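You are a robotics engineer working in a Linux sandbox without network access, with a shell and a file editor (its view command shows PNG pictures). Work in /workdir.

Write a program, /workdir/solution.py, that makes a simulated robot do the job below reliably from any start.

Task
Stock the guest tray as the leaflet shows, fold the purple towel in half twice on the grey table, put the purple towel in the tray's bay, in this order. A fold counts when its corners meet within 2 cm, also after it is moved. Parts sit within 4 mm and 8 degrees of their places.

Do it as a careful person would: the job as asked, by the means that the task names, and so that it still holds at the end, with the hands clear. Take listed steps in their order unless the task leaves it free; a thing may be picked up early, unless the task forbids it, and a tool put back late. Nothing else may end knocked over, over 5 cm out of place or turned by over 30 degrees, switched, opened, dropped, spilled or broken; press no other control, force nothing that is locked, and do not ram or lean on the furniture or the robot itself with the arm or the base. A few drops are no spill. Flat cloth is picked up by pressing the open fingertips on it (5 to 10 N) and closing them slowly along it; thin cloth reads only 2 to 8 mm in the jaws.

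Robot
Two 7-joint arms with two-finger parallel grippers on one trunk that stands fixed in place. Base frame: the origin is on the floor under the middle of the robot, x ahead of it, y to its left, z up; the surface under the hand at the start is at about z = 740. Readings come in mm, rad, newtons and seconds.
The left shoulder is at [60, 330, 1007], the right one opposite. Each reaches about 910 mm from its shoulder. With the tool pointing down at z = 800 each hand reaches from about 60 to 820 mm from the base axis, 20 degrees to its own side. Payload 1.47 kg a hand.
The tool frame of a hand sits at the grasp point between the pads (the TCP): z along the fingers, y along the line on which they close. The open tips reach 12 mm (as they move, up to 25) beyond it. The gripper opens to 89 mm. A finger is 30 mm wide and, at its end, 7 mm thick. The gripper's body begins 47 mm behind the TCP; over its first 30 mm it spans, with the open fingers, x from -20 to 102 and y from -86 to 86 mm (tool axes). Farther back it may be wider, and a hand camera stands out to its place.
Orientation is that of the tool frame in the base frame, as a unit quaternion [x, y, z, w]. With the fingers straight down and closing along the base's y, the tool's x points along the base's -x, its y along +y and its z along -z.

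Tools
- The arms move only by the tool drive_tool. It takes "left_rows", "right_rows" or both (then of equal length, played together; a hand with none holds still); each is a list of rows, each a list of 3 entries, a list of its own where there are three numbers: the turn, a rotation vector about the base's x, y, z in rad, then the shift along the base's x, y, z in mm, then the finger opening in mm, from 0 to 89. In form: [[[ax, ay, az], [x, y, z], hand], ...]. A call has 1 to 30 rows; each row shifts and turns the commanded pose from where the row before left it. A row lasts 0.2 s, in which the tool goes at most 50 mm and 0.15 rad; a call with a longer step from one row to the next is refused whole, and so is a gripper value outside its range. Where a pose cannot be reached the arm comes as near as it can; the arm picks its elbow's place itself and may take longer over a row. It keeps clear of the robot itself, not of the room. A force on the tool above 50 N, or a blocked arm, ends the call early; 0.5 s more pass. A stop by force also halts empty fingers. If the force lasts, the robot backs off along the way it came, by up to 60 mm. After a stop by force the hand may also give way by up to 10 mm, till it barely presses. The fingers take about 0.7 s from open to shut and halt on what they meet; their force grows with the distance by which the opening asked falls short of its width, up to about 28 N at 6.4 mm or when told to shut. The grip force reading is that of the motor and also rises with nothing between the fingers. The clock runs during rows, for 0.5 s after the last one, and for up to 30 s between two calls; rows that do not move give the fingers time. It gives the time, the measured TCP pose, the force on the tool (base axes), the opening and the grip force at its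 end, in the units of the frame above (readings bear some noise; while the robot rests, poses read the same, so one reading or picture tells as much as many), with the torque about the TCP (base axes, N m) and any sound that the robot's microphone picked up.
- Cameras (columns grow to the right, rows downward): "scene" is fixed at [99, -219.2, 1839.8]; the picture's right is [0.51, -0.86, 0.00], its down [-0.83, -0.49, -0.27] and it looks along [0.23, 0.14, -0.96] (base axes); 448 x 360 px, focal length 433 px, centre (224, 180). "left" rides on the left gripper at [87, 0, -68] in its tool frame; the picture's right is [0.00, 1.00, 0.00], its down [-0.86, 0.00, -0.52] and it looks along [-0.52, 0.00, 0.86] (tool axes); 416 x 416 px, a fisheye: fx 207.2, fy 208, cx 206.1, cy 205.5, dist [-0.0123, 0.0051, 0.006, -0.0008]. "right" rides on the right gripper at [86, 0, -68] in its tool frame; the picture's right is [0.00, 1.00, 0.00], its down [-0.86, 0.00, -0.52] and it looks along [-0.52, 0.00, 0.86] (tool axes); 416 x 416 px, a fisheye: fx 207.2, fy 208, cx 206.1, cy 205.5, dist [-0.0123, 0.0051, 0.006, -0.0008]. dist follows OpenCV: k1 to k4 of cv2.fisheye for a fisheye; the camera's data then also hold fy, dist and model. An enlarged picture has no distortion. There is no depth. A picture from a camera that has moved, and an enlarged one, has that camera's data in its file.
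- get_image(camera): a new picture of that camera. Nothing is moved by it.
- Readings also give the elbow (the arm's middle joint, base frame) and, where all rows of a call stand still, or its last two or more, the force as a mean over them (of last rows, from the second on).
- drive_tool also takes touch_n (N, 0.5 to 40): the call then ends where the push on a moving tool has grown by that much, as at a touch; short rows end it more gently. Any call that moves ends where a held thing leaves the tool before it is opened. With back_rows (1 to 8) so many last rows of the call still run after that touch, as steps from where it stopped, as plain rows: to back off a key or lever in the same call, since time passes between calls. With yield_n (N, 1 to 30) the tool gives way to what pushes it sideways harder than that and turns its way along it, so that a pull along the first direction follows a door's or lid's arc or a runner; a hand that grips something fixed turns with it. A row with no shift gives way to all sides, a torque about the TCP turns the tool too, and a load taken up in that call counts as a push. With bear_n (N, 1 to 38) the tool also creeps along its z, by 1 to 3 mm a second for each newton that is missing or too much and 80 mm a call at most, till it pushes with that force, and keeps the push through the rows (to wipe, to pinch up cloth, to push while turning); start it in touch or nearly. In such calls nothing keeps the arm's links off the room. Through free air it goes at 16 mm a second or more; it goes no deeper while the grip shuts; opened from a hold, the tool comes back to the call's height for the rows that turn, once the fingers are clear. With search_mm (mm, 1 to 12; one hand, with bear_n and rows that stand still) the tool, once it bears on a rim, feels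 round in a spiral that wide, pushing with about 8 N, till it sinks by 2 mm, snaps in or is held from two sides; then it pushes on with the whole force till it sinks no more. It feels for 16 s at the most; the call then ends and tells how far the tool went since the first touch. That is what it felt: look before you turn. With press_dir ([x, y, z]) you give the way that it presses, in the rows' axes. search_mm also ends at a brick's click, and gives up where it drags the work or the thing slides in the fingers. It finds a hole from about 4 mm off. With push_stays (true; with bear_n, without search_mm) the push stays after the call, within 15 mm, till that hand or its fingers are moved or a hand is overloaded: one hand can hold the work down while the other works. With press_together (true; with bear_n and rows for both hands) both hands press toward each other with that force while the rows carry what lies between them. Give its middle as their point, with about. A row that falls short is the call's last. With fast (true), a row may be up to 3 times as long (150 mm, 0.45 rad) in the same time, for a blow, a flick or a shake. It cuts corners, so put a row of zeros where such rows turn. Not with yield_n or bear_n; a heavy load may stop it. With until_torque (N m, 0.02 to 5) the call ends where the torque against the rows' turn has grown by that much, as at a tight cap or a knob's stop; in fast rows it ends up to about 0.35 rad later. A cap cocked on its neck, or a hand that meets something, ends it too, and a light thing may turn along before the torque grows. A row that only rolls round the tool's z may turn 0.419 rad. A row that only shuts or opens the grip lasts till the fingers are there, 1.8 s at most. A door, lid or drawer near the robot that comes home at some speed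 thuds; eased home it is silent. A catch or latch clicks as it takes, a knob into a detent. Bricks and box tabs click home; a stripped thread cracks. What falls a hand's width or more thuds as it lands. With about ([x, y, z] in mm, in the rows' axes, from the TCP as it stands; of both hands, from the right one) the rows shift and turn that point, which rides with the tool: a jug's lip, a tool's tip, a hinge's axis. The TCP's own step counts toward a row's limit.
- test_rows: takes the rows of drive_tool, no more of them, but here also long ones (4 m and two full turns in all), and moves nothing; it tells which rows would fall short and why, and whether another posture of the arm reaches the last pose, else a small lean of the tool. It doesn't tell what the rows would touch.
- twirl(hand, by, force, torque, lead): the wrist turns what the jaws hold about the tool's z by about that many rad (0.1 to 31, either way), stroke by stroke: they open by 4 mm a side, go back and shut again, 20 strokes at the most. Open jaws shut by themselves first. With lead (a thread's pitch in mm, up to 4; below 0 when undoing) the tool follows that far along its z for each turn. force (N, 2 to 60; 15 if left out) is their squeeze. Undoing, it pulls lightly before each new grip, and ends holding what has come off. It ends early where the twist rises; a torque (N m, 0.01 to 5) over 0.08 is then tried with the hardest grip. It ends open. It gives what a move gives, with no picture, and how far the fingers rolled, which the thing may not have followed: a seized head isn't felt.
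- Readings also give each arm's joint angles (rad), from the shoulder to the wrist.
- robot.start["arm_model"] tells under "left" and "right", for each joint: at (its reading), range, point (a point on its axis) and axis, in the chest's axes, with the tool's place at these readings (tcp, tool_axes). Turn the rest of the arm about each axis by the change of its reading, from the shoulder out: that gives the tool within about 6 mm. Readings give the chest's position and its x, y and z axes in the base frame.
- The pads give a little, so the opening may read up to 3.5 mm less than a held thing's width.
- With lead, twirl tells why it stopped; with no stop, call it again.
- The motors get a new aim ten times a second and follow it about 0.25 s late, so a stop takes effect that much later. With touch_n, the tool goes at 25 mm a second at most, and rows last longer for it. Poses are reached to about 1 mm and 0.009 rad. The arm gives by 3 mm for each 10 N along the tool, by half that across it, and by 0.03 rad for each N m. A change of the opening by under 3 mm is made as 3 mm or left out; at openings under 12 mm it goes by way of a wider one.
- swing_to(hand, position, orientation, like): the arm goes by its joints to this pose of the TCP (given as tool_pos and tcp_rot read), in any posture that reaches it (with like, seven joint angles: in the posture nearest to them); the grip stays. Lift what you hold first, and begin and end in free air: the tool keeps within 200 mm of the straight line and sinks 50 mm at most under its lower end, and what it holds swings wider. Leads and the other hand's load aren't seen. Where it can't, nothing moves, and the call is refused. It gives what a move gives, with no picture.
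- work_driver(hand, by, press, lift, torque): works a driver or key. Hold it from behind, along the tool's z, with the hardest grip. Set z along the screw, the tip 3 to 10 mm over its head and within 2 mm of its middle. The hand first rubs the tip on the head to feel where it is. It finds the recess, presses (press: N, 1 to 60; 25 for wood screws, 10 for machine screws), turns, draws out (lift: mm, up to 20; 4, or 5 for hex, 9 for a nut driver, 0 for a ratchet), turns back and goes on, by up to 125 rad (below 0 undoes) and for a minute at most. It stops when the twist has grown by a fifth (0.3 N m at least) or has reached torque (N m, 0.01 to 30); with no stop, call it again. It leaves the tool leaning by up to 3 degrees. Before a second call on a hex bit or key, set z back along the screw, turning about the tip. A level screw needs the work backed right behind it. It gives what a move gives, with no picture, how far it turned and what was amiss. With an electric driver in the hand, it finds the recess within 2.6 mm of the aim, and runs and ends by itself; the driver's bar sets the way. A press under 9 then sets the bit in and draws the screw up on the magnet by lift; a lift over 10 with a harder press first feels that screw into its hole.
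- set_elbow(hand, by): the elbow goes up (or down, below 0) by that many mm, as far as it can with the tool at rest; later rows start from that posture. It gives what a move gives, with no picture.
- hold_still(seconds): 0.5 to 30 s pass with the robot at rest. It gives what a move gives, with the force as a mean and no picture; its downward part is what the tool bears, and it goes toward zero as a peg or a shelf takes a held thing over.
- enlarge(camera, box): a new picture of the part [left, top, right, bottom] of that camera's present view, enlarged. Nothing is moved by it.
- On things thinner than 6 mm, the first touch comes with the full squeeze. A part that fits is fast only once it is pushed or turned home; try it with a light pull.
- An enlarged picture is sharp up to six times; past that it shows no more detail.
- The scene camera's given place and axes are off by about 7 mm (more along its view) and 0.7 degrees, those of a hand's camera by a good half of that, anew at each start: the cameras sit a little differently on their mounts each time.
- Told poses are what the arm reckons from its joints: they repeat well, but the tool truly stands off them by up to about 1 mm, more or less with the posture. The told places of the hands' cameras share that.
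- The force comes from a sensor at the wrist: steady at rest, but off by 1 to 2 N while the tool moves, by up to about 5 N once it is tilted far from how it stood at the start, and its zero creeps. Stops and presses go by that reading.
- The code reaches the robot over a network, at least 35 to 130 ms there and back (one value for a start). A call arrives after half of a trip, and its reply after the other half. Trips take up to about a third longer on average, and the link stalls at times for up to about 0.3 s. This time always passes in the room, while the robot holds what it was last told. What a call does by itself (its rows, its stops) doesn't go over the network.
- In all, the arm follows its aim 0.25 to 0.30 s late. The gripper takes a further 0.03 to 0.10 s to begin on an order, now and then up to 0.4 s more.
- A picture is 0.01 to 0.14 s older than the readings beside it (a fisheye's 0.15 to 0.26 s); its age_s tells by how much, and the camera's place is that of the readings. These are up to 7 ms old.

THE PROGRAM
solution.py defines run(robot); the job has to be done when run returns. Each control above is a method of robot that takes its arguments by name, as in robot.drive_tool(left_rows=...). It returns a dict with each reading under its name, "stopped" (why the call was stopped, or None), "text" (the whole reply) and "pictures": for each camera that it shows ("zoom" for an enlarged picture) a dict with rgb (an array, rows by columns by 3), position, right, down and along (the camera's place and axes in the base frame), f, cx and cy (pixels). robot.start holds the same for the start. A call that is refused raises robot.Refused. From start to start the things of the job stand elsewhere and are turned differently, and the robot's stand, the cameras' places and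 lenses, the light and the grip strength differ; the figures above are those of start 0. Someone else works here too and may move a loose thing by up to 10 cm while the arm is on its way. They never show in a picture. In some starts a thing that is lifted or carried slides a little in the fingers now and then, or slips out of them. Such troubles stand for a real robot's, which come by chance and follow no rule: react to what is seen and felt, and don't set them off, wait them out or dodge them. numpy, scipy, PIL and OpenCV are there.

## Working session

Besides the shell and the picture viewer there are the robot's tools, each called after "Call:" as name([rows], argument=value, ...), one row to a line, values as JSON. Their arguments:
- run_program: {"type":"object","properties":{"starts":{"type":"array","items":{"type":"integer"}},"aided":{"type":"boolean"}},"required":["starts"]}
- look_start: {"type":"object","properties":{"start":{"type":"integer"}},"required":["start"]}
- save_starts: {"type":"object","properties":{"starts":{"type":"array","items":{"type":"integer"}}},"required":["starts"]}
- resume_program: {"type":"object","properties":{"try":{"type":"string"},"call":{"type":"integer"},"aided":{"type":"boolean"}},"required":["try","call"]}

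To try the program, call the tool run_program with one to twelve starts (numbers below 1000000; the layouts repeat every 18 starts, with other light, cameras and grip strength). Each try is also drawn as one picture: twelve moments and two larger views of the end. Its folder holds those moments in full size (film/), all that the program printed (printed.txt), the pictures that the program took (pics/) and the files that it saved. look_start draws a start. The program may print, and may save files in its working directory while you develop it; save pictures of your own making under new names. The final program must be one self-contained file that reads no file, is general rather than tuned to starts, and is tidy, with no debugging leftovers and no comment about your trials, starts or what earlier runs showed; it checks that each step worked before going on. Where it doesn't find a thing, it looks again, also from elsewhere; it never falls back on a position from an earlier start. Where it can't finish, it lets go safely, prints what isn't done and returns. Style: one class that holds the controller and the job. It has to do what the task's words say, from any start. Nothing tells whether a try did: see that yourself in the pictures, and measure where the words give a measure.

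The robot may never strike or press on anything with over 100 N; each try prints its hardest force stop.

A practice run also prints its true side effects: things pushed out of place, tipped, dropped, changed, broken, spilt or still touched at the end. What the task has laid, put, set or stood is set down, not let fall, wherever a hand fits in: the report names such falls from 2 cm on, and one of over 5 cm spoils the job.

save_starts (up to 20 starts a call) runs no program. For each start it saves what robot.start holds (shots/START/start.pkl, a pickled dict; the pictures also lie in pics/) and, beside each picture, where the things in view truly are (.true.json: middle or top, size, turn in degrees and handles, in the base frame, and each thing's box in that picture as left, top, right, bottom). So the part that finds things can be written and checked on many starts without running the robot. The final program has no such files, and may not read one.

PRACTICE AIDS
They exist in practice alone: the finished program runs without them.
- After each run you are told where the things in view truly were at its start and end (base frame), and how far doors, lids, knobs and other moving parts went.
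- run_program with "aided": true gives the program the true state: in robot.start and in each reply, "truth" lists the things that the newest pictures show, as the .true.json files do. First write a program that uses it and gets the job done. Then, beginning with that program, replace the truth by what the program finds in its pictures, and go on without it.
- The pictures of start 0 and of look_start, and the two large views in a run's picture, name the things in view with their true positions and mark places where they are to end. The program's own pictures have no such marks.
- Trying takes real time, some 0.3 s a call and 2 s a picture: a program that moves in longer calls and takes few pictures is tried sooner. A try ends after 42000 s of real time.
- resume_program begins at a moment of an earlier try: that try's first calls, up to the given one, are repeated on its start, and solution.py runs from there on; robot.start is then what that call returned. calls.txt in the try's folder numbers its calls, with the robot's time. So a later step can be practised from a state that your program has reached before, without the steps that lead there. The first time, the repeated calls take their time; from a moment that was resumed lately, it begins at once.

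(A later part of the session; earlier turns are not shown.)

```bash
cd /workdir && sed -n 420,620p src/f_job.py; cat dev/debug.py
```

```text
    # -------------------------------------------------------------------------------------- towel

    def look_at_towel(self):
        """Find the towel from both sides, and tell how many times it is folded."""
        for _ in range(3):
            pose = self.things["towel"].pose
            x, y = np.clip(pose[:2, 3], (340, -250), (500, 200))
            for hand, side in sorted(zip(HANDS, (1, -1)), key=lambda pair: pair[1] * (self.pose(pair[0])[1, 3] - y)):
                self.travel(hand, self.station(x, y + 105 * side, 90 * side, 935), 89)
            views = [self.look(hand) for hand in HANDS]
            towel = find_towel(views, 5) or find_towel(sum(self.survey().values(), []), 5)
            if not towel:
                raise RuntimeError("the towel is not to be seen")
            shares = towel.size / (2 * SHAPES["towel"].half[:2])
            folds = int((shares < 0.75).sum())
            self.note(find_towel(views, 5 + 4 * folds) or towel)
            if np.linalg.norm((towel.pose - pose)[:2, 3]) < 40:
                break
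        return folds

    def fold_towel(self):
        last = "it does not lie right"
        for _ in range(9):
            try:
                folds = self.look_at_towel()
                if folds == 2:
                    return
                if folds == 1:
                    self.fold_left()
                elif not self.arrange_towel():
                    self.fold_near()
            except self.troubles as trouble:
                last = trouble
                for hand in HANDS:
                    self.let_go(hand)
        raise RuntimeError(f"the towel is not folded: {last}")

    def arrange_towel(self):
        """Slide the flat towel to where there is room to fold it; tells whether that was needed."""
        towel, others = self.things["towel"], self.others("towel")
        spot = towel_spot(towel, others, self.brink)
        if spot is None:
            return False
        way = inward(towel.pose, spot[:3, 3])[:2]
        lead = way / max(15, np.abs(way).max()) * (towel.size / 2 - 60)
        point, move = outward(towel.pose, [*lead, 9 + fingertip(50)]), spot @ inverse(towel.pose)
        options = [(hand, pointing_down(point, yaw)) for hand in HANDS for yaw in np.arange(4) * np.pi / 2]
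        hand, start = min(options, key=lambda option: sum(
            strain(option[0], pose) + crowding(pose, 50, others) for pose in (option[1], move @ option[1])))
        self.use(hand)
        self.travel(hand, start, 50)
        self.drive({hand: [start] * 4 + [move @ start] * 2}, step=8, bear_n=4)
        self.drive({hand: [shifted(self.pose(hand), UP * 40)]}, step=20)
        towel.pose = spot
        return True

    def fingertip_place(self, hand, direction):
        """Where the fingertip is that is foremost along a direction."""
        pose, width = self.pose(hand), self.width(hand)
        return outward(pose, [0, np.sign(pose[:3, 1] @ direction) * width / 2, fingertip(width)])

    def pinch(self, grips, direction, reach, leans, layers):
        """Press on the towel at some reach inside an edge, and sweep that edge up into the jaws.

        grips gives for each hand its place, its camera's side and the corner that this camera checks.
        """
        towel, opening = self.things["towel"], (reach + 10) / np.cos(leans[0])
        height = max({1: 9, 2: 17, 4: 32}[layers], 6 + opening * np.sin(leans[0]))
        openings = [opening] * 6 + [*np.linspace(opening, 5 + 3 * layers, 9)]
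        paths = {hand: [pinching(at_height(place, height), direction, side, lean, each)
                        for lean, each in zip(scooping(openings, leans), openings)]
                 for hand, (place, side, _) in grips.items()}
        for hand, path in paths.items():
            self.travel(hand, shifted(path[0], UP * 50), opening)
        self.drive({hand: path[:2] for hand, path in paths.items()}, step=20)
        seen = find_towel([self.look(hand) for hand in grips], 2 + 3 * layers, heading(towel.pose[:3, 0]))
        self.compare(seen, [corner for *_, corner in grips.values()])
        self.drive({hand: path + path[-1:] * 2 for hand, path in paths.items()}, openings + [0, 0], bear_n=7)
        self.check_hold(grips, layers)

    def compare(self, seen, corners):
        if not seen or np.abs(seen.corners - self.things["towel"].corners)[corners, :2].max() > 18:
            raise RuntimeError("the towel has moved")

    def check_hold(self, hands, layers):
        if min(self.width(hand) for hand in hands) < 2.2 * layers:
            raise RuntimeError("the towel is not between the fingers")

    def release(self, sides, direction, leans, opening, floor):
        """Open the jaws backward from their foremost fingers, above a floor, and lift them off the towel."""
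        paths = {}
        openings = np.linspace(max(self.width(hand) for hand in sides), opening, 7)[1:]
        for hand, side in sides.items():
            tip = self.fingertip_place(hand, direction)
            paths[hand] = [pinching([*tip[:2], max(tip[2], TABLE + floor + (each + 7) * np.sin(lean))],
                                    direction, side, lean, each)
                           for lean, each in zip(scooping(openings, leans), openings)]
        self.drive(paths, openings)
        self.load = None
        self.drive({hand: [shifted(self.pose(hand), UP * 90)] for hand in sides}, step=25)

    def turn_over(self, ends, direction, leans, rise):
        """Lead the pinched edge in an arc to where each hand's end and camera's side are given."""
        paths = {}
        for hand, (end, side) in ends.items():
            start = backed(self.pose(hand), -fingertip(0))[:3, 3]
            paths[hand] = [pinching(start + (end - start) * (1 - np.cos(angle)) / 2 + UP * rise * np.sin(angle),
                                    direction, side, np.interp(angle, (0, np.pi), leans))
                           for angle in np.linspace(0, np.pi, 11)[1:]]
        self.drive(paths, step=30)

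    def fold_near(self):
        """Lay the far edge on the near one, with both hands."""
        towel = self.things["towel"]
        near_left, near_right, far_right, far_left = towel.corners
        ahead, left = towel.pose[:3, 0], towel.pose[:3, 1]
        self.pinch({"left": (far_left - 25 * left - 35 * ahead, -1, 3),
                    "right": (far_right + 25 * left - 35 * ahead, 1, 2)}, -ahead, 35, (0, 0), 1)
        self.turn_over({"left": (at_height(near_left - 15 * left + 43 * ahead, 17), -1),
                        "right": (at_height(near_right + 35 * left + 43 * ahead, 17), 1)}, -ahead, (0, -0.1), 95)
        self.check_hold(HANDS, 1)
        self.release({"left": 1, "right": -1}, ahead, (0.1, 0.1), 47, 7)
        towel.pose = shifted(towel.pose, -ahead * towel.size[0] / 4)

    def fold_left(self):
        """Lay the right edge on the left one."""
        towel = self.things["towel"]
        near_left, near_right, far_right, far_left = towel.corners
        ahead, left = towel.pose[:3, 0], towel.pose[:3, 1]
        width = (near_left + far_left - near_right - far_right) @ left / 2
        edge = outward(towel.pose, [inward(towel.pose, towel.corners)[:2, 0].mean() + 75, -width / 2, 0])
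        self.use("right")
        self.pinch({"right": (edge + 48 * left, -1, 2)}, left, 48, (0.1, 0.1), 2)
        self.turn_over({"right": (at_height(edge + (width - 48) * left, 30), -1)}, left, (0.1, -0.3), 70)
        self.check_hold(["right"], 2)
        self.release({"right": 1}, -left, (0.3, 0.3), 68, 14)
        towel.pose = shifted(towel.pose, left * width / 4)

    def stow_towel(self):
        last = "it does not lie in the bay"
        for _ in range(3):
            try:
                self.carry_towel()
            except self.troubles as trouble:
                last = trouble
                self.let_go("right")
            towel = find_towel(self.inspect(), 22)
            if towel:
                self.note(towel)
            if towel and (np.abs(inward(self.things["tray"].pose, towel.pose[:3, 3]) - BAY)[:2] < (30, 40)).all():
                return self.stock_tray() if self.seated != set(PARTS) else None
            self.fold_towel()
        raise RuntimeError(f"the towel is not stowed: {last}")

    def carry_towel(self):
        """Take the folded towel by its spine and lay it in the bay, its open edge first."""
        C = CARRY
        towel, hand, reach = self.things["towel"], "right", C["reach"]
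        left, back = towel.pose[:3, 1], towel.size[0] / 2 - C["s"]
        place = outward(towel.pose, [-back, reach - towel.size[1] / 2, 0])
        self.use(hand)

        def laying(side, lean):
            bay = self.things["tray"].pose @ frame((C["x"] + 62, 0, 7), turn(UP * (-np.pi / 2 - C["turn"])))
            return [pinching(outward(bay, [-back, out * (122 - reach) / 60 + reach - 66, 13 + up * (144 - reach) / 82]), bay[:3, 1], side, lean)
                    for out, up in C["way"]]

        def cost(side, lean):
            return strain(hand, pinching(place, left, side, lean)) - 12 * lean + np.mean(
                [strain(hand, pose) + crowding(shifted(pose, UP * 12), 50, self.others("towel"))
                 for pose in laying(side, lean)])
        options = sorted(product((-1, 1), (C["leans"][1], 0.3)), key=lambda option: cost(*option))
        side, lean = next((option for option in options if self.can_do(
            SimpleNamespace(name="bundle", hand=hand, hold=frame()),
            [pinching(at_height(place, 20), left, *option), *laying(*option)[::4]])), options[0])
        leans = C["leans"][0], lean
        self.chosen(side, lean, [cost(*option) for option in options])
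        self.pinch({hand: (place, side, 2 if side < 0 else 1)}, left, reach, leans, 4)
        self.load = SimpleNamespace(name="bundle", hand=hand, hold=frame(UP * 90))
        self.lay(hand, [shifted(self.pose(hand), left * out + UP * up) for out, up in ((16, 27), (34, 55), (44, 120))])
        self.travel(hand, raised(laying(side, lean)[0], self.load))
        self.check_hold([hand], 4)
        self.measure_tray(hand, "tray", [])
        self.lay(hand, laying(side, lean))
        direction = turn(UP * -C["turn"]) @ self.things["tray"].pose[:3, 0]
        self.release({hand: side}, direction, leans, (reach + C["open"]) / np.cos(leans[0]), 8)

    def chosen(self, *_):
        pass

    def lay(self, hand, path):
        self.drive({hand: path}, step=20)


def run(robot):
    GuestTrayJob(robot).work()


# ---- dev only
import pickle, time, traceback, builtins
def log(*a):
    with open('out.txt','a') as f: builtins.print(*a,file=f)
np.set_printoptions(precision=1,suppress=True,linewidth=200)
NAMES={'dish':'white soap dish','rack':'bamboo soap rack','soap':'orange guest soap','mug':'blue tooth mug','green':'green guest bottle','pink':'pink guest bottle','yellow':'yellow guest bottle','tray':'bamboo guest tray','board':'toiletries board','towel':'purple towel','leaflet':'guest tray leaflet'}
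def fk(m,q):
    P=np.array(m['point'],float); A=np.array(m['axis'],float)
    for i in range(7):
        r=turn(A[i]*(q[i]-m['at'][i])); P[i+1:]=(P[i+1:]-P[i])@r.T+P[i]; A[i+1:]=A[i+1:]@r.T
    return P,A
class Spy:
    elbow=wrist=0
    def __init__(s,robot): s.r=robot; s.start=robot.start; s.Refused=robot.Refused; s.calls=0; s.truth={}; s.pics=0
    def __getattr__(s,k):
        def call(**a):
            s.calls+=1; r=getattr(s.r,k)(**a); s.last=r
            if k in('get_image','enlarge'):
                T=r.get('truth') or []; T=T['things'] if isinstance(T,dict) else T
                s.truth={t['name']:t for t in T} if k=='get_image' and a['camera']=='scene' else {**s.truth,**{t['name']:t for t in T}}
            if 'left_joint angles' in r:
                P,A=fk(s.start['arm_model']['left'],r['left_joint angles']); e=max((P[3]+150*A[3])[1],0); w=(P[5]+120*A[5])[1]
                s.elbow=max(s.elbow,e); s.wrist=max(s.wrist,w)
            if r.get('stopped'): log('      stop:',r['stopped'][:70])
            if k=='test_rows' and 'every row' not in r['text']: log('      test:',r['text'][:150])
            if 'sound' in r and r['sound']: log('      sound:',r['sound'])
            return r
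        return call
class Debug(GuestTrayJob):
    depth=0
    def look(s,hand,*a,**k):
        v=super().look(hand,*a,**k); r=s.robot
        pickle.dump(dict(n=r.pics,hand=hand,picture=next(iter(r.last['pictures'].values())),tool=v.tool,width=s.width(hand),correction=v.camera.correction.copy(),grey=v.camera.grey,
                         things={n:t.pose for n,t in s.things.items()},truth=dict(r.truth),clock=s.reading['clock']),open('views.pkl','ab'))
        r.pics+=1; return v
    def note(s,t):
        super().note(t); s.tell(t)
    def tell(s,t):
        T=s.robot.truth.get(NAMES.get(t.name)); e=''
        if T and t.name=='towel': e='size %s '%t.size+('err %s'%(t.corners-T['own_corners'])[:,:2].round().astype(int).tolist() if t.size[0]>260 else 'c0 err %s '%(t.corners[0]-T['own_corners'][0])[:2]+s.stack())
        elif T and t.name=='leaflet': e='err %s'%(t.pose[:2,3]-T['centre'][:2]+[96.5,0])
        elif T: e='err %s tilt %.0f/%s yaw %.1f'%((t.pose[:3,3]-T['centre'])[:3 if t.name in PARTS else 2],np.degrees(np.arccos(min(1,t.pose[2,2]))),T['tilt'],(np.degrees(heading(t.pose[:3,0]))-T['yaw']+90)%180-90 if t.name not in ROUND else 0)
        log('    pic%d %s %s yaw %.0f r%.2f'%(s.robot.pics-1,t.name,t.pose[:3,3],np.degrees(heading(t.pose[:3,0])),t.rating),e)
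        pickle.dump(dict(n=s.robot.pics-1,name=t.name,pose=t.pose),open('notes.pkl','ab'))
    def stack(s):
        T=s.robot.truth.get('purple towel')
        if not T: return ''
        c=np.array(T['own_corners']); m=np.array(T['centre']); g=m-c.mean(0); sp=np.linalg.norm((c[:,None]-c[None])[...,:2],axis=2).max()
        an=heading(g)+np.arctan2(61,86) if sp<100 else heading(c[0]-c[1])-np.pi/2; L=(c-c[0])@turn(UP*an)
        if sp>100: return 'HALF left %s right %s top %d'%((L[3]-L[0]).round(),(L[2]-L[1]).round(),T['top_z']-740)
        out=' '.join('%3d,%3d,%2d'%(*L[i,:2],c[i,2]-740) for i in(0,3,2,1))+' top %d SPREAD %.0f at %s %.0fdeg'%(T['top_z']-740,sp,c[0,:2],np.degrees(an))
        tr=s.things['tray'].pose
        if abs(inward(tr,m)[:2]).max()<140: out+=' BAY mid %s c0 %s turn %.0f'%(inward(tr,m).round(),inward(tr,c[0]).round(),np.degrees(wrap(an-heading(tr[:3,0])+np.pi/2)))
        return out
    def compare(s,seen,corners):
        log('    compare',None if seen is None else (seen.corners-s.things['towel'].corners)[corners,:2].round().tolist()); super().compare(seen,corners)
    def check_hold(s,hands,n):
        log('    hold',[(s.width(h),s.reading[h+'_grip_force'],round(s.pose(h)[2,3])) for h in hands]); super().check_hold(hands,n)
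    def stock_tray(s):
        if not CFG.get('towel'): super().stock_tray()
    def lower(s,goal,entry,direct):
        if direct and CFG.get('offset') and s.load.name in('dish',*ROUND) and s.load.name not in CFG: CFG[s.load.name]=1; goal=shifted(goal,goal[:3,1]*CFG['offset'])
        return super().lower(goal,entry,direct)
    def feel(s,h):
        p=s.pose(h); super().feel(h); log('    FEEL',(s.pose(h)-p)[:3,3],s.reading['stopped'],s.reading['text'][:300].replace('\n',' '))
    def chosen(s,*a): log('    chosen',a[:2],np.array(a[2]))
    def lay(s,h,path):
        if not CFG.get('watch'): return super().lay(h,path)
        bay=len(path)>3; tr=s.things['tray'].pose if bay else s.things['towel'].pose@frame(rotation=turn(UP*np.pi/2))
        for p in [None]*(not bay)+path:
            if p is not None: s.drive({h:[p]},step=20)
            s.look(h); T=s.robot.truth['purple towel']; t=inward(tr,backed(s.pose(h),-25)[:3,3]); c=inward(tr,T['own_corners'])[[0,3,2,1]]
            log('    lay' if bay else '    lift','w%.0f tips %4d%4d%4d |'%(s.width(h),*t),' |'.join('%4d%4d%4d'%tuple(x.round()) for x in c),'| mid',inward(tr,T['centre']).round())
    def inspect(s):
        if CFG.get('towel'): s.seated=set(PARTS); return s.look_around('right',s.things['tray'].pose[:3,3])
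        v=super().inspect()
        for n in('soap',*ROUND):
            t=refit_expected(n,s.seat(n),v,s.others(n),[np.eye(4)]); log('    inspect',n,'r%.2f'%t.rating,misfit(n,t.pose,s.seat(n))*[1,1,57.3])
        return v
    def prepare(s):
        super().prepare()
        for n in('tray','board'): s.tell(s.things[n])
        for h in HANDS: log('   cam',h,s.cameras[h].correction[:3,3],1e3*Rotation.from_matrix(s.cameras[h].correction[:3,:3]).as_rotvec())
    def plan(s,*a):
        p=super().plan(*a)
        if p: log('   plan',p.name,p.hand,'direct' if p.direct else p.goal[:3,3],'cost %.1f w%.0f/%.0f'%(p.cost,p.width,p.opening),'lean/swivel',np.array([[np.linalg.norm(posture(p.hand,q)[0]),posture(p.hand,q)[1]] for q in(p.take,p.put)]).ravel())
        return p
    def set_grip(s,h,o):
        super().set_grip(h,o); log('    grip %.0f -> %.1f %.0fN'%(o,s.width(h),s.reading[h+'_grip_force']),s.pose(h)[:3,3],'F',s.reading[h+'_ft_force'])
    def measure_load(s,*a):
        old=s.load.hold; super().measure_load(*a)
        log('    hold change',(s.load.hold-old)[:3,3],np.degrees(turn_between(old,s.load.hold)))
    def drive(s,paths,*a,**k):
        r=super().drive(paths,*a,**k)
        if 'touch_n' in k or k.get('step')==10:
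            for h,p in paths.items(): log('    ','touch' if 'touch_n' in k else 'servo',r,(s.pose(h)-p[-1])[:3,3],1e3*turn_between(p[-1],s.pose(h)),'F',s.reading[h+'_ft_force'])
        return r
    def check(s,h,n):
        super().check(h,n); log('    misfit',misfit(n,s.things[n].pose,s.seat(n))*[1,1,57.3],n in s.seated)
def traced(name):
    f=getattr(Debug,name)
    def g(s,*a,**k):
        log('%s%s %s [t%.0f c%d cpu%.0f]'%(' '*s.depth,name,' '.join(str(x) for x in a if isinstance(x,(str,bool,int))),s.reading['clock'],s.robot.calls,time.process_time())); s.depth+=1
        try: return f(s,*a,**k)
        except Exception as e:
            if not hasattr(e,'told'): e.told=1; log('  !! TROUBLE',repr(e)[:200])
            raise
        finally: s.depth-=1
    setattr(Debug,name,g)
for name in 'prepare stock pick put search let_go swing feel fold_towel stow_towel arrange_towel inspect fold_near fold_left carry_towel pinch release look_at_towel'.split():
    if hasattr(Debug,name): traced(name)
CFG={}
def run(robot):
    CFG.update(CFGS.get(round(float(robot.start['pictures']['scene']['position'][0]+robot.start['pictures']['scene']['position'][1]),1),{})); CARRY.update(CFG.get('carry',{})); log('CFG',CFG)
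    job=Debug(Spy(robot))
    try: job.work()
    except Exception: log(traceback.format_exc()); builtins.print('CRASH')
    log('END t%.0f calls %d pics %d cpu %.0f'%(job.reading['clock'],job.robot.calls,job.robot.pics,time.process_time()),'left bulges %.0f %.0f'%(job.robot.elbow,job.robot.wrist))
```

```bash
cd /workdir && cat src/a_geometry.py src/b_models.py src/d_plan.py
```

```text
"""Stock the guest tray, fold the purple towel twice and lay it in the tray's bay.

Lengths are in mm and angles in rad. A pose is a 4x4 matrix. Everything is found with the hand
cameras, by fitting the outlines of simple solid models to the edges in their pictures.
"""
from functools import lru_cache
from itertools import permutations, product
from types import SimpleNamespace

import cv2
import numpy as np
from scipy import fft, ndimage
from scipy.spatial.transform import Rotation

TABLE = 740.0
UP = np.array([0.0, 0.0, 1.0])
HANDS = ("left", "right")


# ---------------------------------------------------------------------------------------- geometry

def unit(vector):
    vector = np.asarray(vector, float)
    return vector / (np.linalg.norm(vector, axis=-1, keepdims=True) + 1e-12)


def wrap(angle):
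    return (angle + np.pi) % (2 * np.pi) - np.pi


def heading(vector):
    return np.arctan2(vector[1], vector[0])


def turn(vector):
    return Rotation.from_rotvec(vector).as_matrix()


def turn_between(first, second):
    """The rotation vector, in base axes, that takes one pose's orientation to another's."""
    return Rotation.from_matrix(second[:3, :3] @ first[:3, :3].T).as_rotvec()


def arc_between(first, second):
    """The shortest rotation vector that takes one direction to another."""
    axis = np.cross(first, second)
    return unit(axis) * np.arctan2(np.linalg.norm(axis), first @ second)


def frame(position=(0, 0, 0), rotation=np.eye(3)):
    pose = np.eye(4)
    pose[:3, :3], pose[:3, 3] = rotation, position
    return pose


def shifted(pose, shift):
    return frame(pose[:3, 3] + shift, pose[:3, :3])


def inverse(pose):
    return frame(-pose[:3, 3] @ pose[:3, :3], pose[:3, :3].T)


def outward(pose, points):
    """Points given in a pose's frame, as seen from outside it."""
    return np.asarray(points) @ pose[:3, :3].T + pose[:3, 3]


def inward(pose, points):
    return (np.asarray(points) - pose[:3, 3]) @ pose[:3, :3]


def block(x, y, z, radius=0):
    """An upright box with rounded corners, from its spans: middle, half sizes and radius."""
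    spans = np.array([x, y, z], float)
    return np.r_[spans.mean(1), np.ptp(spans, axis=1) / 2, radius]


def box_corners(half):
    return np.array(list(product((-1, 1), repeat=3))) * half


def distance(blocks, points):
    """Signed distance from points to the nearest of some blocks."""
    out = np.abs(points[..., None, :] - blocks[:, :3]) - blocks[:, 3:6]
    radius = blocks[:, 6]
    x, y, z = out[..., 0] + radius, out[..., 1] + radius, out[..., 2]
    side = np.hypot(np.maximum(x, 0), np.maximum(y, 0)) + np.minimum(np.maximum(x, y), 0) - radius
    return (np.hypot(np.maximum(side, 0), np.maximum(z, 0)) + np.minimum(np.maximum(side, z), 0)).min(-1)


def rim(length, width, z, radius=0, x=0, y=0):
    """The corners of a level rectangle with rounded corners."""
    angles = np.linspace(0, np.pi / 2, 7 if radius else 1)
    points = []
    for quarter, (sx, sy) in enumerate(((1, 1), (-1, 1), (-1, -1), (1, -1))):
        for angle in angles + quarter * np.pi / 2:
            points.append([x + sx * (length / 2 - radius) + radius * np.cos(angle),
                           y + sy * (width / 2 - radius) + radius * np.sin(angle), z])
    return np.array(points)


def circle(radius, z, x=0, y=0):
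    return rim(2 * radius, 2 * radius, z, radius, x, y)


def along(corners, spacing):
    """Evenly spaced points on a closed polygon, and its direction at each."""
    steps = np.roll(corners, -1, 0) - corners
    lengths = np.linalg.norm(steps, axis=1)
    ends = np.cumsum(lengths)
    places = np.arange(spacing / 2, ends[-1], spacing)
    side = np.searchsorted(ends, places)
    directions = unit(steps[side])
    return corners[side] + directions * (places - ends[side] + lengths[side])[:, None], directions


def surface_points(blocks, spacing):
    points = []
    for solid in blocks:
        for z in np.linspace(-solid[5], solid[5], int(2 * solid[5] / spacing) + 2):
            points.append(along(rim(*2 * solid[3:5], solid[2] + z, solid[6], *solid[:2]), spacing / 2)[0])
    return np.concatenate(points)


def fingertip(opening):
    """How far the fingertips reach beyond the TCP."""
    return float(np.interp(opening, [0, 15, 28, 44, 56, 70, 89], [24.6, 25.2, 25.1, 23.7, 22, 18.8, 12.5]))


def gripper_blocks(opening):
    """The gripper, its camera and the wrist, in the tool frame."""
    tip, gap = fingertip(opening), opening / 2
    blocks = [block((-20, 37), (-52, 52), (-150, -47), 15), block((30, 102), (-26, 26), (-112, -47)),
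              block((-53, -30), (-25, 25), (-115, -75)), block((-52, 52), (-52, 52), (-290, -140), 50)]
    for side in (-1, 1):
        for wide, thick, near, far in ((15, 8, 0, 10), (15, 12, 10, 30), (16, 20, 30, 40), (19, 30, 40, 52),
                                       (19, 41, 52, 85)):
            blocks.append(block((-wide, wide), (side * gap, side * (gap + thick)), (tip - far, tip - near)))
    return np.array(blocks)


# ------------------------------------------------------------------------------------------ models

def make_shape(blocks, hulls=(), lines=(), spacing=3.0, halo=1.5, **more):
    """Blocks give the bulk, hulls the silhouette and lines the edges that show from above."""
    blocks = np.array(blocks)
    return SimpleNamespace(blocks=blocks, hulls=[np.concatenate(hull) for hull in hulls], lines=list(lines),
                           half=(np.abs(blocks[:, :3]) + blocks[:, 3:6]).max(0), spacing=spacing, halo=halo, **more)


def make_thing(name, pose):
    return SimpleNamespace(name=name, shape=SHAPES[name], pose=pose, support=0.0, seen=0, rating=0.0)


BOTTLES = ("yellow", "pink", "green")
FLAT = ("dish", "rack", "soap")
ROUND = (*BOTTLES, "mug")
PARTS = (*FLAT, *ROUND)
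GROUNDS = ("board", "towel", "tray")
SURE = 0.3
RINGS = ((87.5, 101.9), (123.1, 61.8), (51.9, 61.8))
SEATS = {"dish": (87.5, -85.7, 28), "rack": (87.5, -85.7, 26.5), "soap": (87.5, -85.7, 45), "mug": (87.5, -5.4, 48)}
BAY = (-54.5, 0, 7)
SLATS = (-30, -10, 10, 30)
# Hue, its tolerance (both in degrees) and the least saturation, in Lab colours with the table as grey.
COLOURS = {"yellow": (89, 10, 0.45), "pink": (16, 22, 0.2), "green": (136, 20, 0.25), "mug": (-90, 22, 0.1),
           "soap": (69, 8, 0.39), "board": (70, 12, 0.18), "towel": (-48, 16, 0.22), "cream": (70, 60, 0.032)}
TRAY_BLOCKS = [block((-145, 145), (-125, 125), (0, 7)), block((30, 145), (-125, 125), (0, 24.5)),
               block((-145, -139), (-125, 125), (0, 24.5)), block((-145, 30), (119, 125), (0, 24.5)),
               block((-145, 30), (-125, -119), (0, 24.5))]
DECK_LINES = [circle(26.7, 24.6, 87.5, -5.4), rim(90.5, 60.3, 25, 0, 87.5, -85.7), rim(115, 173, 25, 0, 87.5, 38.3),
              *(circle(radius, 25.25, *ring) for ring in RINGS for radius in (20.7, 15.5))]
SHAPES = {
    "fingers": make_shape(
        [block((0, 1), (0, 1), (-99, -98))], spacing=1.5,
        hulls=[[rim(28.8, 6.5, 11.7, 0, -1.1, 49.05 * side), rim(28.8, 9, -12, 0, -1.1, 50.3 * side)] for side in (-1, 1)]),
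    "tray": make_shape(TRAY_BLOCKS, [[rim(290, 250, 1), rim(290, 250, 24.5)]], DECK_LINES, halo=-1),
    "deck": make_shape(TRAY_BLOCKS, lines=DECK_LINES),
    "board": make_shape([block((-150, 150), (-85, 85), (0, 9))], lines=[rim(300, 170, 9)], spacing=6.0, halo=-1),
    "leaflet": make_shape([block((0.5 * z - 3, 200), (-250, 250), (z, z + 30)) for z in range(0, 270, 30)]),
    "walls": make_shape([block((-900, 900), span, (0, 900)) for span in ((15, 500), (-1950, -1470))]),
    "towel": make_shape([block((-173, 173), (-123, 123), (0, 4))], halo=-9),
    "bundle": make_shape([block((-60, 60), (-60, 60), (-65, 65))]),
    "dish": make_shape(
        [block((-42.5, 42.5), (-28, 28), (-9, -6), 8)]
        + [block((-37, 37), (25.4 * side, 28 * side), (-9, 9)) for side in (-1, 1)]
        + [block((39.9 * side, 42.5 * side), (-23, 23), (-9, 9)) for side in (-1, 1)],
        hulls=[[rim(85, 56, 8.6, 8), rim(84, 55, -8, 8)]], lines=[rim(85, 56, 8.6, 8), rim(79.8, 50.8, 9, 6)]),
    "rack": make_shape(
        [block((x - 5, x + 5), (-22, 22), (0, 4.5)) for x in SLATS]
        + [block((-35, 35), (y - 3, y + 3), (-4.5, 0)) for y in (-15, 15)],
        lines=[rim(9.6, 43.8, 4.5, x=x) for x in SLATS]),
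    "soap": make_shape(
        [block((-31, 31), (-20, 20), (-7, 7), 8), block((-25, 25), (-14, 14), (-13, 13), 3)],
        hulls=[[rim(45 + 17 * np.cos(a), 23 + 17 * np.cos(a), side * (5 + 8 * np.sin(a)), 0.1 + 8.5 * np.cos(a))
                for a in np.linspace(0, np.pi / 2, 5) for side in (-1, 1)]]),
    "mug": make_shape(
        [block((-28.3, 28.3), (-28.3, 28.3), (20, 41), 28.3), block((-25, 25), (-25, 25), (-41, 20), 25)],
        hulls=[[circle(28.6, 41), circle(25, -41)]], lines=[circle(28.6, 41), circle(25.5, 41)]),
    **dict.fromkeys(BOTTLES, make_shape(
        [block((-14, 14), (-14, 14), (-41, 22), 14), block((-10, 10), (-10, 10), (22, 41), 10)],
        hulls=[[circle(13, -41), circle(14, -38), circle(14, 21), circle(10.4, 26)],
               [circle(10.3, 27), circle(10.3, 40.6)]],
        lines=[circle(10.3, 40.6)], spacing=2.0)),
}


# ---------------------------------------------------------------------------------------- planning

SHOULDERS = {"left": np.array([60.0, 330, 1007]), "right": np.array([60.0, -330, 1007])}
# Where the tools wait and where they look over the table from, and which way their cameras stand out.
PARKING = {"left": (300, 480, 60), "right": (340, -540, 0)}
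SURVEY = {"left": ((400, 330, -90), (363, 400, 0), (363, 230, 0), (363, 60, 0), (400, 140, 90), (400, 350, 90)),
          "right": ((440, -150, 90), (430, -340, 90), (400, -400, 0), (430, -480, -90), (430, -300, -90),
                    (450, -100, -90))}
PARTS_ZONE = ((410, 240), (230, 400))
TRAY_ZONE = ((430, -400), (260, 340))
TABLE_ZONE = ((430, -20), (260, 660))
# How far below its top a flat part is gripped.
GRIP_DEPTH = {"dish": 10, "rack": 5.5, "soap": 16}
# The height above the table that the fingertips keep over the rim round a flat part's seat.
TIP_FLOOR = {"dish": 26, "rack": 38.5, "soap": 38.5}
# The height above which nothing stands but the leaflet.
CLEAR = TABLE + 108


def pointing_down(position, camera_heading, lean=(0, 0, 0)):
    return frame(position, turn(lean) @ turn(UP * camera_heading) @ np.diag([1.0, -1, -1]))


def bearing(hand, position):
    return heading(position - SHOULDERS[hand])


def posture(hand, pose):
    """A tool's lean, and its swivel, which is 0 when the camera points away from the shoulder."""
    lean = arc_between(-UP, pose[:3, 2])
    return lean, wrap(heading(turn(-lean) @ pose[:3, 0]) - bearing(hand, pose[:3, 3]))


def glide(hand, start, end, count):
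    """Poses on a straight line, turning the way round that the wrist allows."""
    (lean, swivel), (last_lean, last_swivel) = posture(hand, start), posture(hand, end)
    poses = []
    for share in np.linspace(0, 1, count + 1)[1:]:
        position = start[:3, 3] + share * (end - start)[:3, 3]
        poses.append(pointing_down(position, bearing(hand, position) + swivel + share * (last_swivel - swivel),
                                   lean + share * (last_lean - lean)))
    return poses


def backed(pose, by):
    return pose @ frame(UP * -by)


def strain(hand, pose):
    """How awkward a tool pose is for an arm; infinite if it is plainly out of reach."""
    lean, swivel = posture(hand, pose)
    wrist = backed(pose, 250)[:3, 3] - SHOULDERS[hand]
    reach = np.hypot(*wrist[:2])
    if abs(swivel) > 2.75 or reach > 690 or np.linalg.norm(lean) > 1.3:
        return np.inf
    leaning_in = max(0, pose[:2, 2] @ wrist[:2] / reach)
    return ((swivel / 2.4) ** 4 + np.linalg.norm(lean) + 3 * lean @ lean + (max(0, reach - 620) / 50) ** 2
            + leaning_in * max(0, 450 - reach) / 25)


@lru_cache(None)
def gripper_points(opening):
    blocks = gripper_blocks(opening)
    return np.concatenate([surface_points(blocks[:4], 36), surface_points(blocks[4:], 16)])


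def forearm_points(pose):
    """How far to either side the forearm may bulge out above a tool."""
    return backed(pose, 250)[:3, 3] + [[0, 125, 50], [0, -125, 50]]


def gaps(points, things):
    """The distance from each point to the nearest thing, as far as it is under 50 mm."""
    nearest = np.full(len(points), 50.0)
    for thing in things:
        local = inward(thing.pose, points)
        near = (np.abs(local) < thing.shape.half + 50).all(1)
        nearest[near] = np.minimum(nearest[near], distance(thing.shape.blocks, local[near]))
    return nearest


def crowding(pose, opening, things):
    """How little room the gripper has at a pose; infinite if it would touch something."""
    local = gripper_points(round(opening))
    points, allowance = outward(pose, local), 5 * (local[:, 2] < -20)
    if gaps(forearm_points(pose), things).min() < 0:
        return np.inf
    floor = np.minimum(points[:, 2] - TABLE, gaps(points, [thing for thing in things if thing.name in GROUNDS]))
    side = (gaps(points, [thing for thing in things if thing.name not in GROUNDS]) - allowance / 2).min()
    if (floor - allowance).min() < 1 or side < 1.5:
        return np.inf
    return 4 * max(0, 1 - side / 14) ** 2


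def grip(point, closing, down, pitch, width, depth):
    """A tool pose, pitched about its closing line, whose fingers shut on a width and reach past a point."""
    approach = turn(closing * pitch) @ down
    reach = (depth - 15 * abs(np.sin(pitch))) / np.cos(pitch)
    rotation = np.c_[np.cross(closing, approach), closing, approach]
    return frame(point + approach * (reach - fingertip(width)), rotation)


def grips(thing):
    """Ways to take a part as it lies: the tool's pose, the width met and how poor the hold is."""
    pose, half, found = thing.pose, thing.shape.half, []
    if thing.name in FLAT:
        for axis, way, aside, pitch, share in product((1, 0), (1, -1), (0, 9, -9), (0, 0.2, -0.2), (1, 0.7)):
            point, width = outward(pose, UP * half[2]) + aside * pose[:3, 1 - axis], 2 * half[axis]
            if width < 76:
                take = grip(point, way * pose[:3, axis], -pose[:3, 2], pitch, width, share * GRIP_DEPTH[thing.name])
                found.append((take, width, 0.08 * abs(aside) + 8 * abs(pitch) + 8 * (1 - share)))
    elif pose[2, 2] > 0.7:
        point, width = outward(pose, UP * (26 if thing.name == "mug" else 14)), 2 * half[0]
        for yaw, pitch in product(np.radians(np.arange(0, 360, 15)), (0, 0.4, -0.4)):
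            closing = unit(np.cross(pose[:3, 2], turn(UP * yaw)[0]))
            found.append((grip(point, closing, -pose[:3, 2], pitch, width, 11 + 12 * abs(pitch)), width, 0))
    else:
        point, width = outward(pose, UP * 8), 2 * half[0]
        for pitch, way in product((-0.35, 0, 0.35, 0.6, 0.8, 1.0), (1, -1)):
            closing = way * unit(np.cross(UP, pose[:3, 2]))
            found.append((grip(point, closing, -UP, way * pitch, width, min(half[0] - 3.5, 20)), width, 0))
    return found


def turns_of(name, pose, alike=True):
    """A pose turned about its upright; if alike, only as the part's symmetry makes it look the same."""
    step = 180 if alike and name in FLAT else 15
    return [pose @ frame(rotation=turn(UP * yaw)) for yaw in np.radians(np.arange(0, 360, step))]


def nearest_turn(name, goal, pose):
    """Of the poses that a part's symmetry makes the same as a goal, the one nearest to a pose."""
    if name in FLAT:
        return min(turns_of(name, goal), key=lambda each: np.linalg.norm(turn_between(pose, each)))
    return frame(goal[:3, 3], turn(arc_between(pose[:3, 2], goal[:3, 2])) @ pose[:3, :3])


def misfit(name, pose, goal):
    """How far a part is from a goal, sideways, in height and in angle, its symmetry set aside."""
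    error = (pose - goal)[:3, 3]
    angle = np.linalg.norm(turn_between(pose, nearest_turn(name, goal, pose)))
    return np.array([np.hypot(*error[:2]), abs(error[2]), angle])


def free_spots(name, things):
    """A few standing poses for a part on clear ground that both hands reach, the best first."""
    half = SHAPES[name].half
    under = circle(np.hypot(*half[:2]) + 4, TABLE + 15)
    standing = [thing for thing in things if thing.name not in ("board", "towel")]
    rated, spots = [], []
    for x, y in product(range(330, 511, 15), range(-150, 261, 15)):
        heights = ground_height(under + [x, y, 0], things) - TABLE
        room = gaps(under + [x, y, 0], standing).min()
        reach = max(np.hypot(x - shoulder[0], y - shoulder[1]) for shoulder in SHOULDERS.values())
        if np.ptp(heights) < (5 if name in FLAT else 1) and heights.max() < 10 and room > 10 and reach < 660:
            cost = (np.ptp(heights) / 2 + (heights.max() == 4) * (1 if name in FLAT else 3) + (50 - room) / 10
                    + np.hypot(x - 390, y - 60) / 120)
            rated.append((cost, (x, y, TABLE + heights.max() + half[2])))
    for _, place in sorted(rated):
        if len(spots) < 4 and all(np.linalg.norm(spot[:3, 3] - place) > 50 for spot in spots):
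            spots.append(frame(place))
    return spots


def placings(plan, place, others, direct):
    """Ways to set down in its seat, or at a free spot, what a hand holds as planned, the best first.

    A round part that is held too squarely from the side to be stood up is laid down again.
    """
    options, goals, extra = [], turns_of(plan.name, place, direct), 0 if direct else 4
    if direct and plan.name in FLAT:
        others = [other for other in others if other.name not in FLAT]
    if not direct and plan.name in ROUND and plan.hold[2, 2] > -0.3:
        lying = levelled(plan.name, frame(place[:3, 3], pointing_down(UP, 0)[:3, :3] @ plan.hold[:3, :3]), others)
        goals, extra = [frame(lying[:3, 3], goal[:3, :3] @ lying[:3, :3]) for goal in goals], 14
    for goal in sorted(goals, key=lambda goal: strain(plan.hand, goal @ inverse(plan.hold)))[:16]:
        put = goal @ inverse(plan.hold)
        cost = strain(plan.hand, put) + 0.15 * abs(posture(plan.hand, put)[1] - posture(plan.hand, plan.take)[1])
        if np.isfinite(cost):
            cost += crowding(shifted(put, UP * 3), plan.width + 8, others)
        if np.isfinite(cost):
            cost += plan.cost + extra
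            options.append(SimpleNamespace(**{**vars(plan), "cost": cost, "goal": goal, "put": put, "direct": direct}))
    return sorted(options, key=lambda option: option.cost)


def takings(hand, thing, others):
    """Ways for a hand to take a part, the best first."""
    options, grounds = [], [other for other in others if other.name in GROUNDS]
    for take, width, cost in grips(thing):
        cost += strain(hand, take)
        if np.isfinite(cost):
            cost, slack = min((cost + crowding(take, width + slack, others) + (16 - slack) / 6, slack)
                              for slack in (16, 10))
        if np.isfinite(cost) and np.isfinite(crowding(shifted(take, UP), width, grounds)):
            options.append(SimpleNamespace(name=thing.name, hand=hand, cost=cost, take=take, width=width,
                                           opening=width + slack, hold=inverse(take) @ thing.pose))
    return sorted(options, key=lambda option: option.cost)


def raised(pose, plan=None):
    """A tool pose, lifted if need be until the gripper and what it holds pass over everything."""
    points = gripper_points(50)
    if plan:
        points = np.r_[points, outward(plan.hold, box_corners(SHAPES[plan.name].half))]
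    return shifted(pose, UP * max(0, CLEAR - outward(pose, points)[:, 2].min()))


def route(hand, start, end, plan=None):
    """Poses that lead up, across and down from one pose to another."""
    across = glide(hand, raised(start, plan), raised(end, plan), 5)
    return [raised(pose, plan) for pose in (start, *across)] + [end]
```

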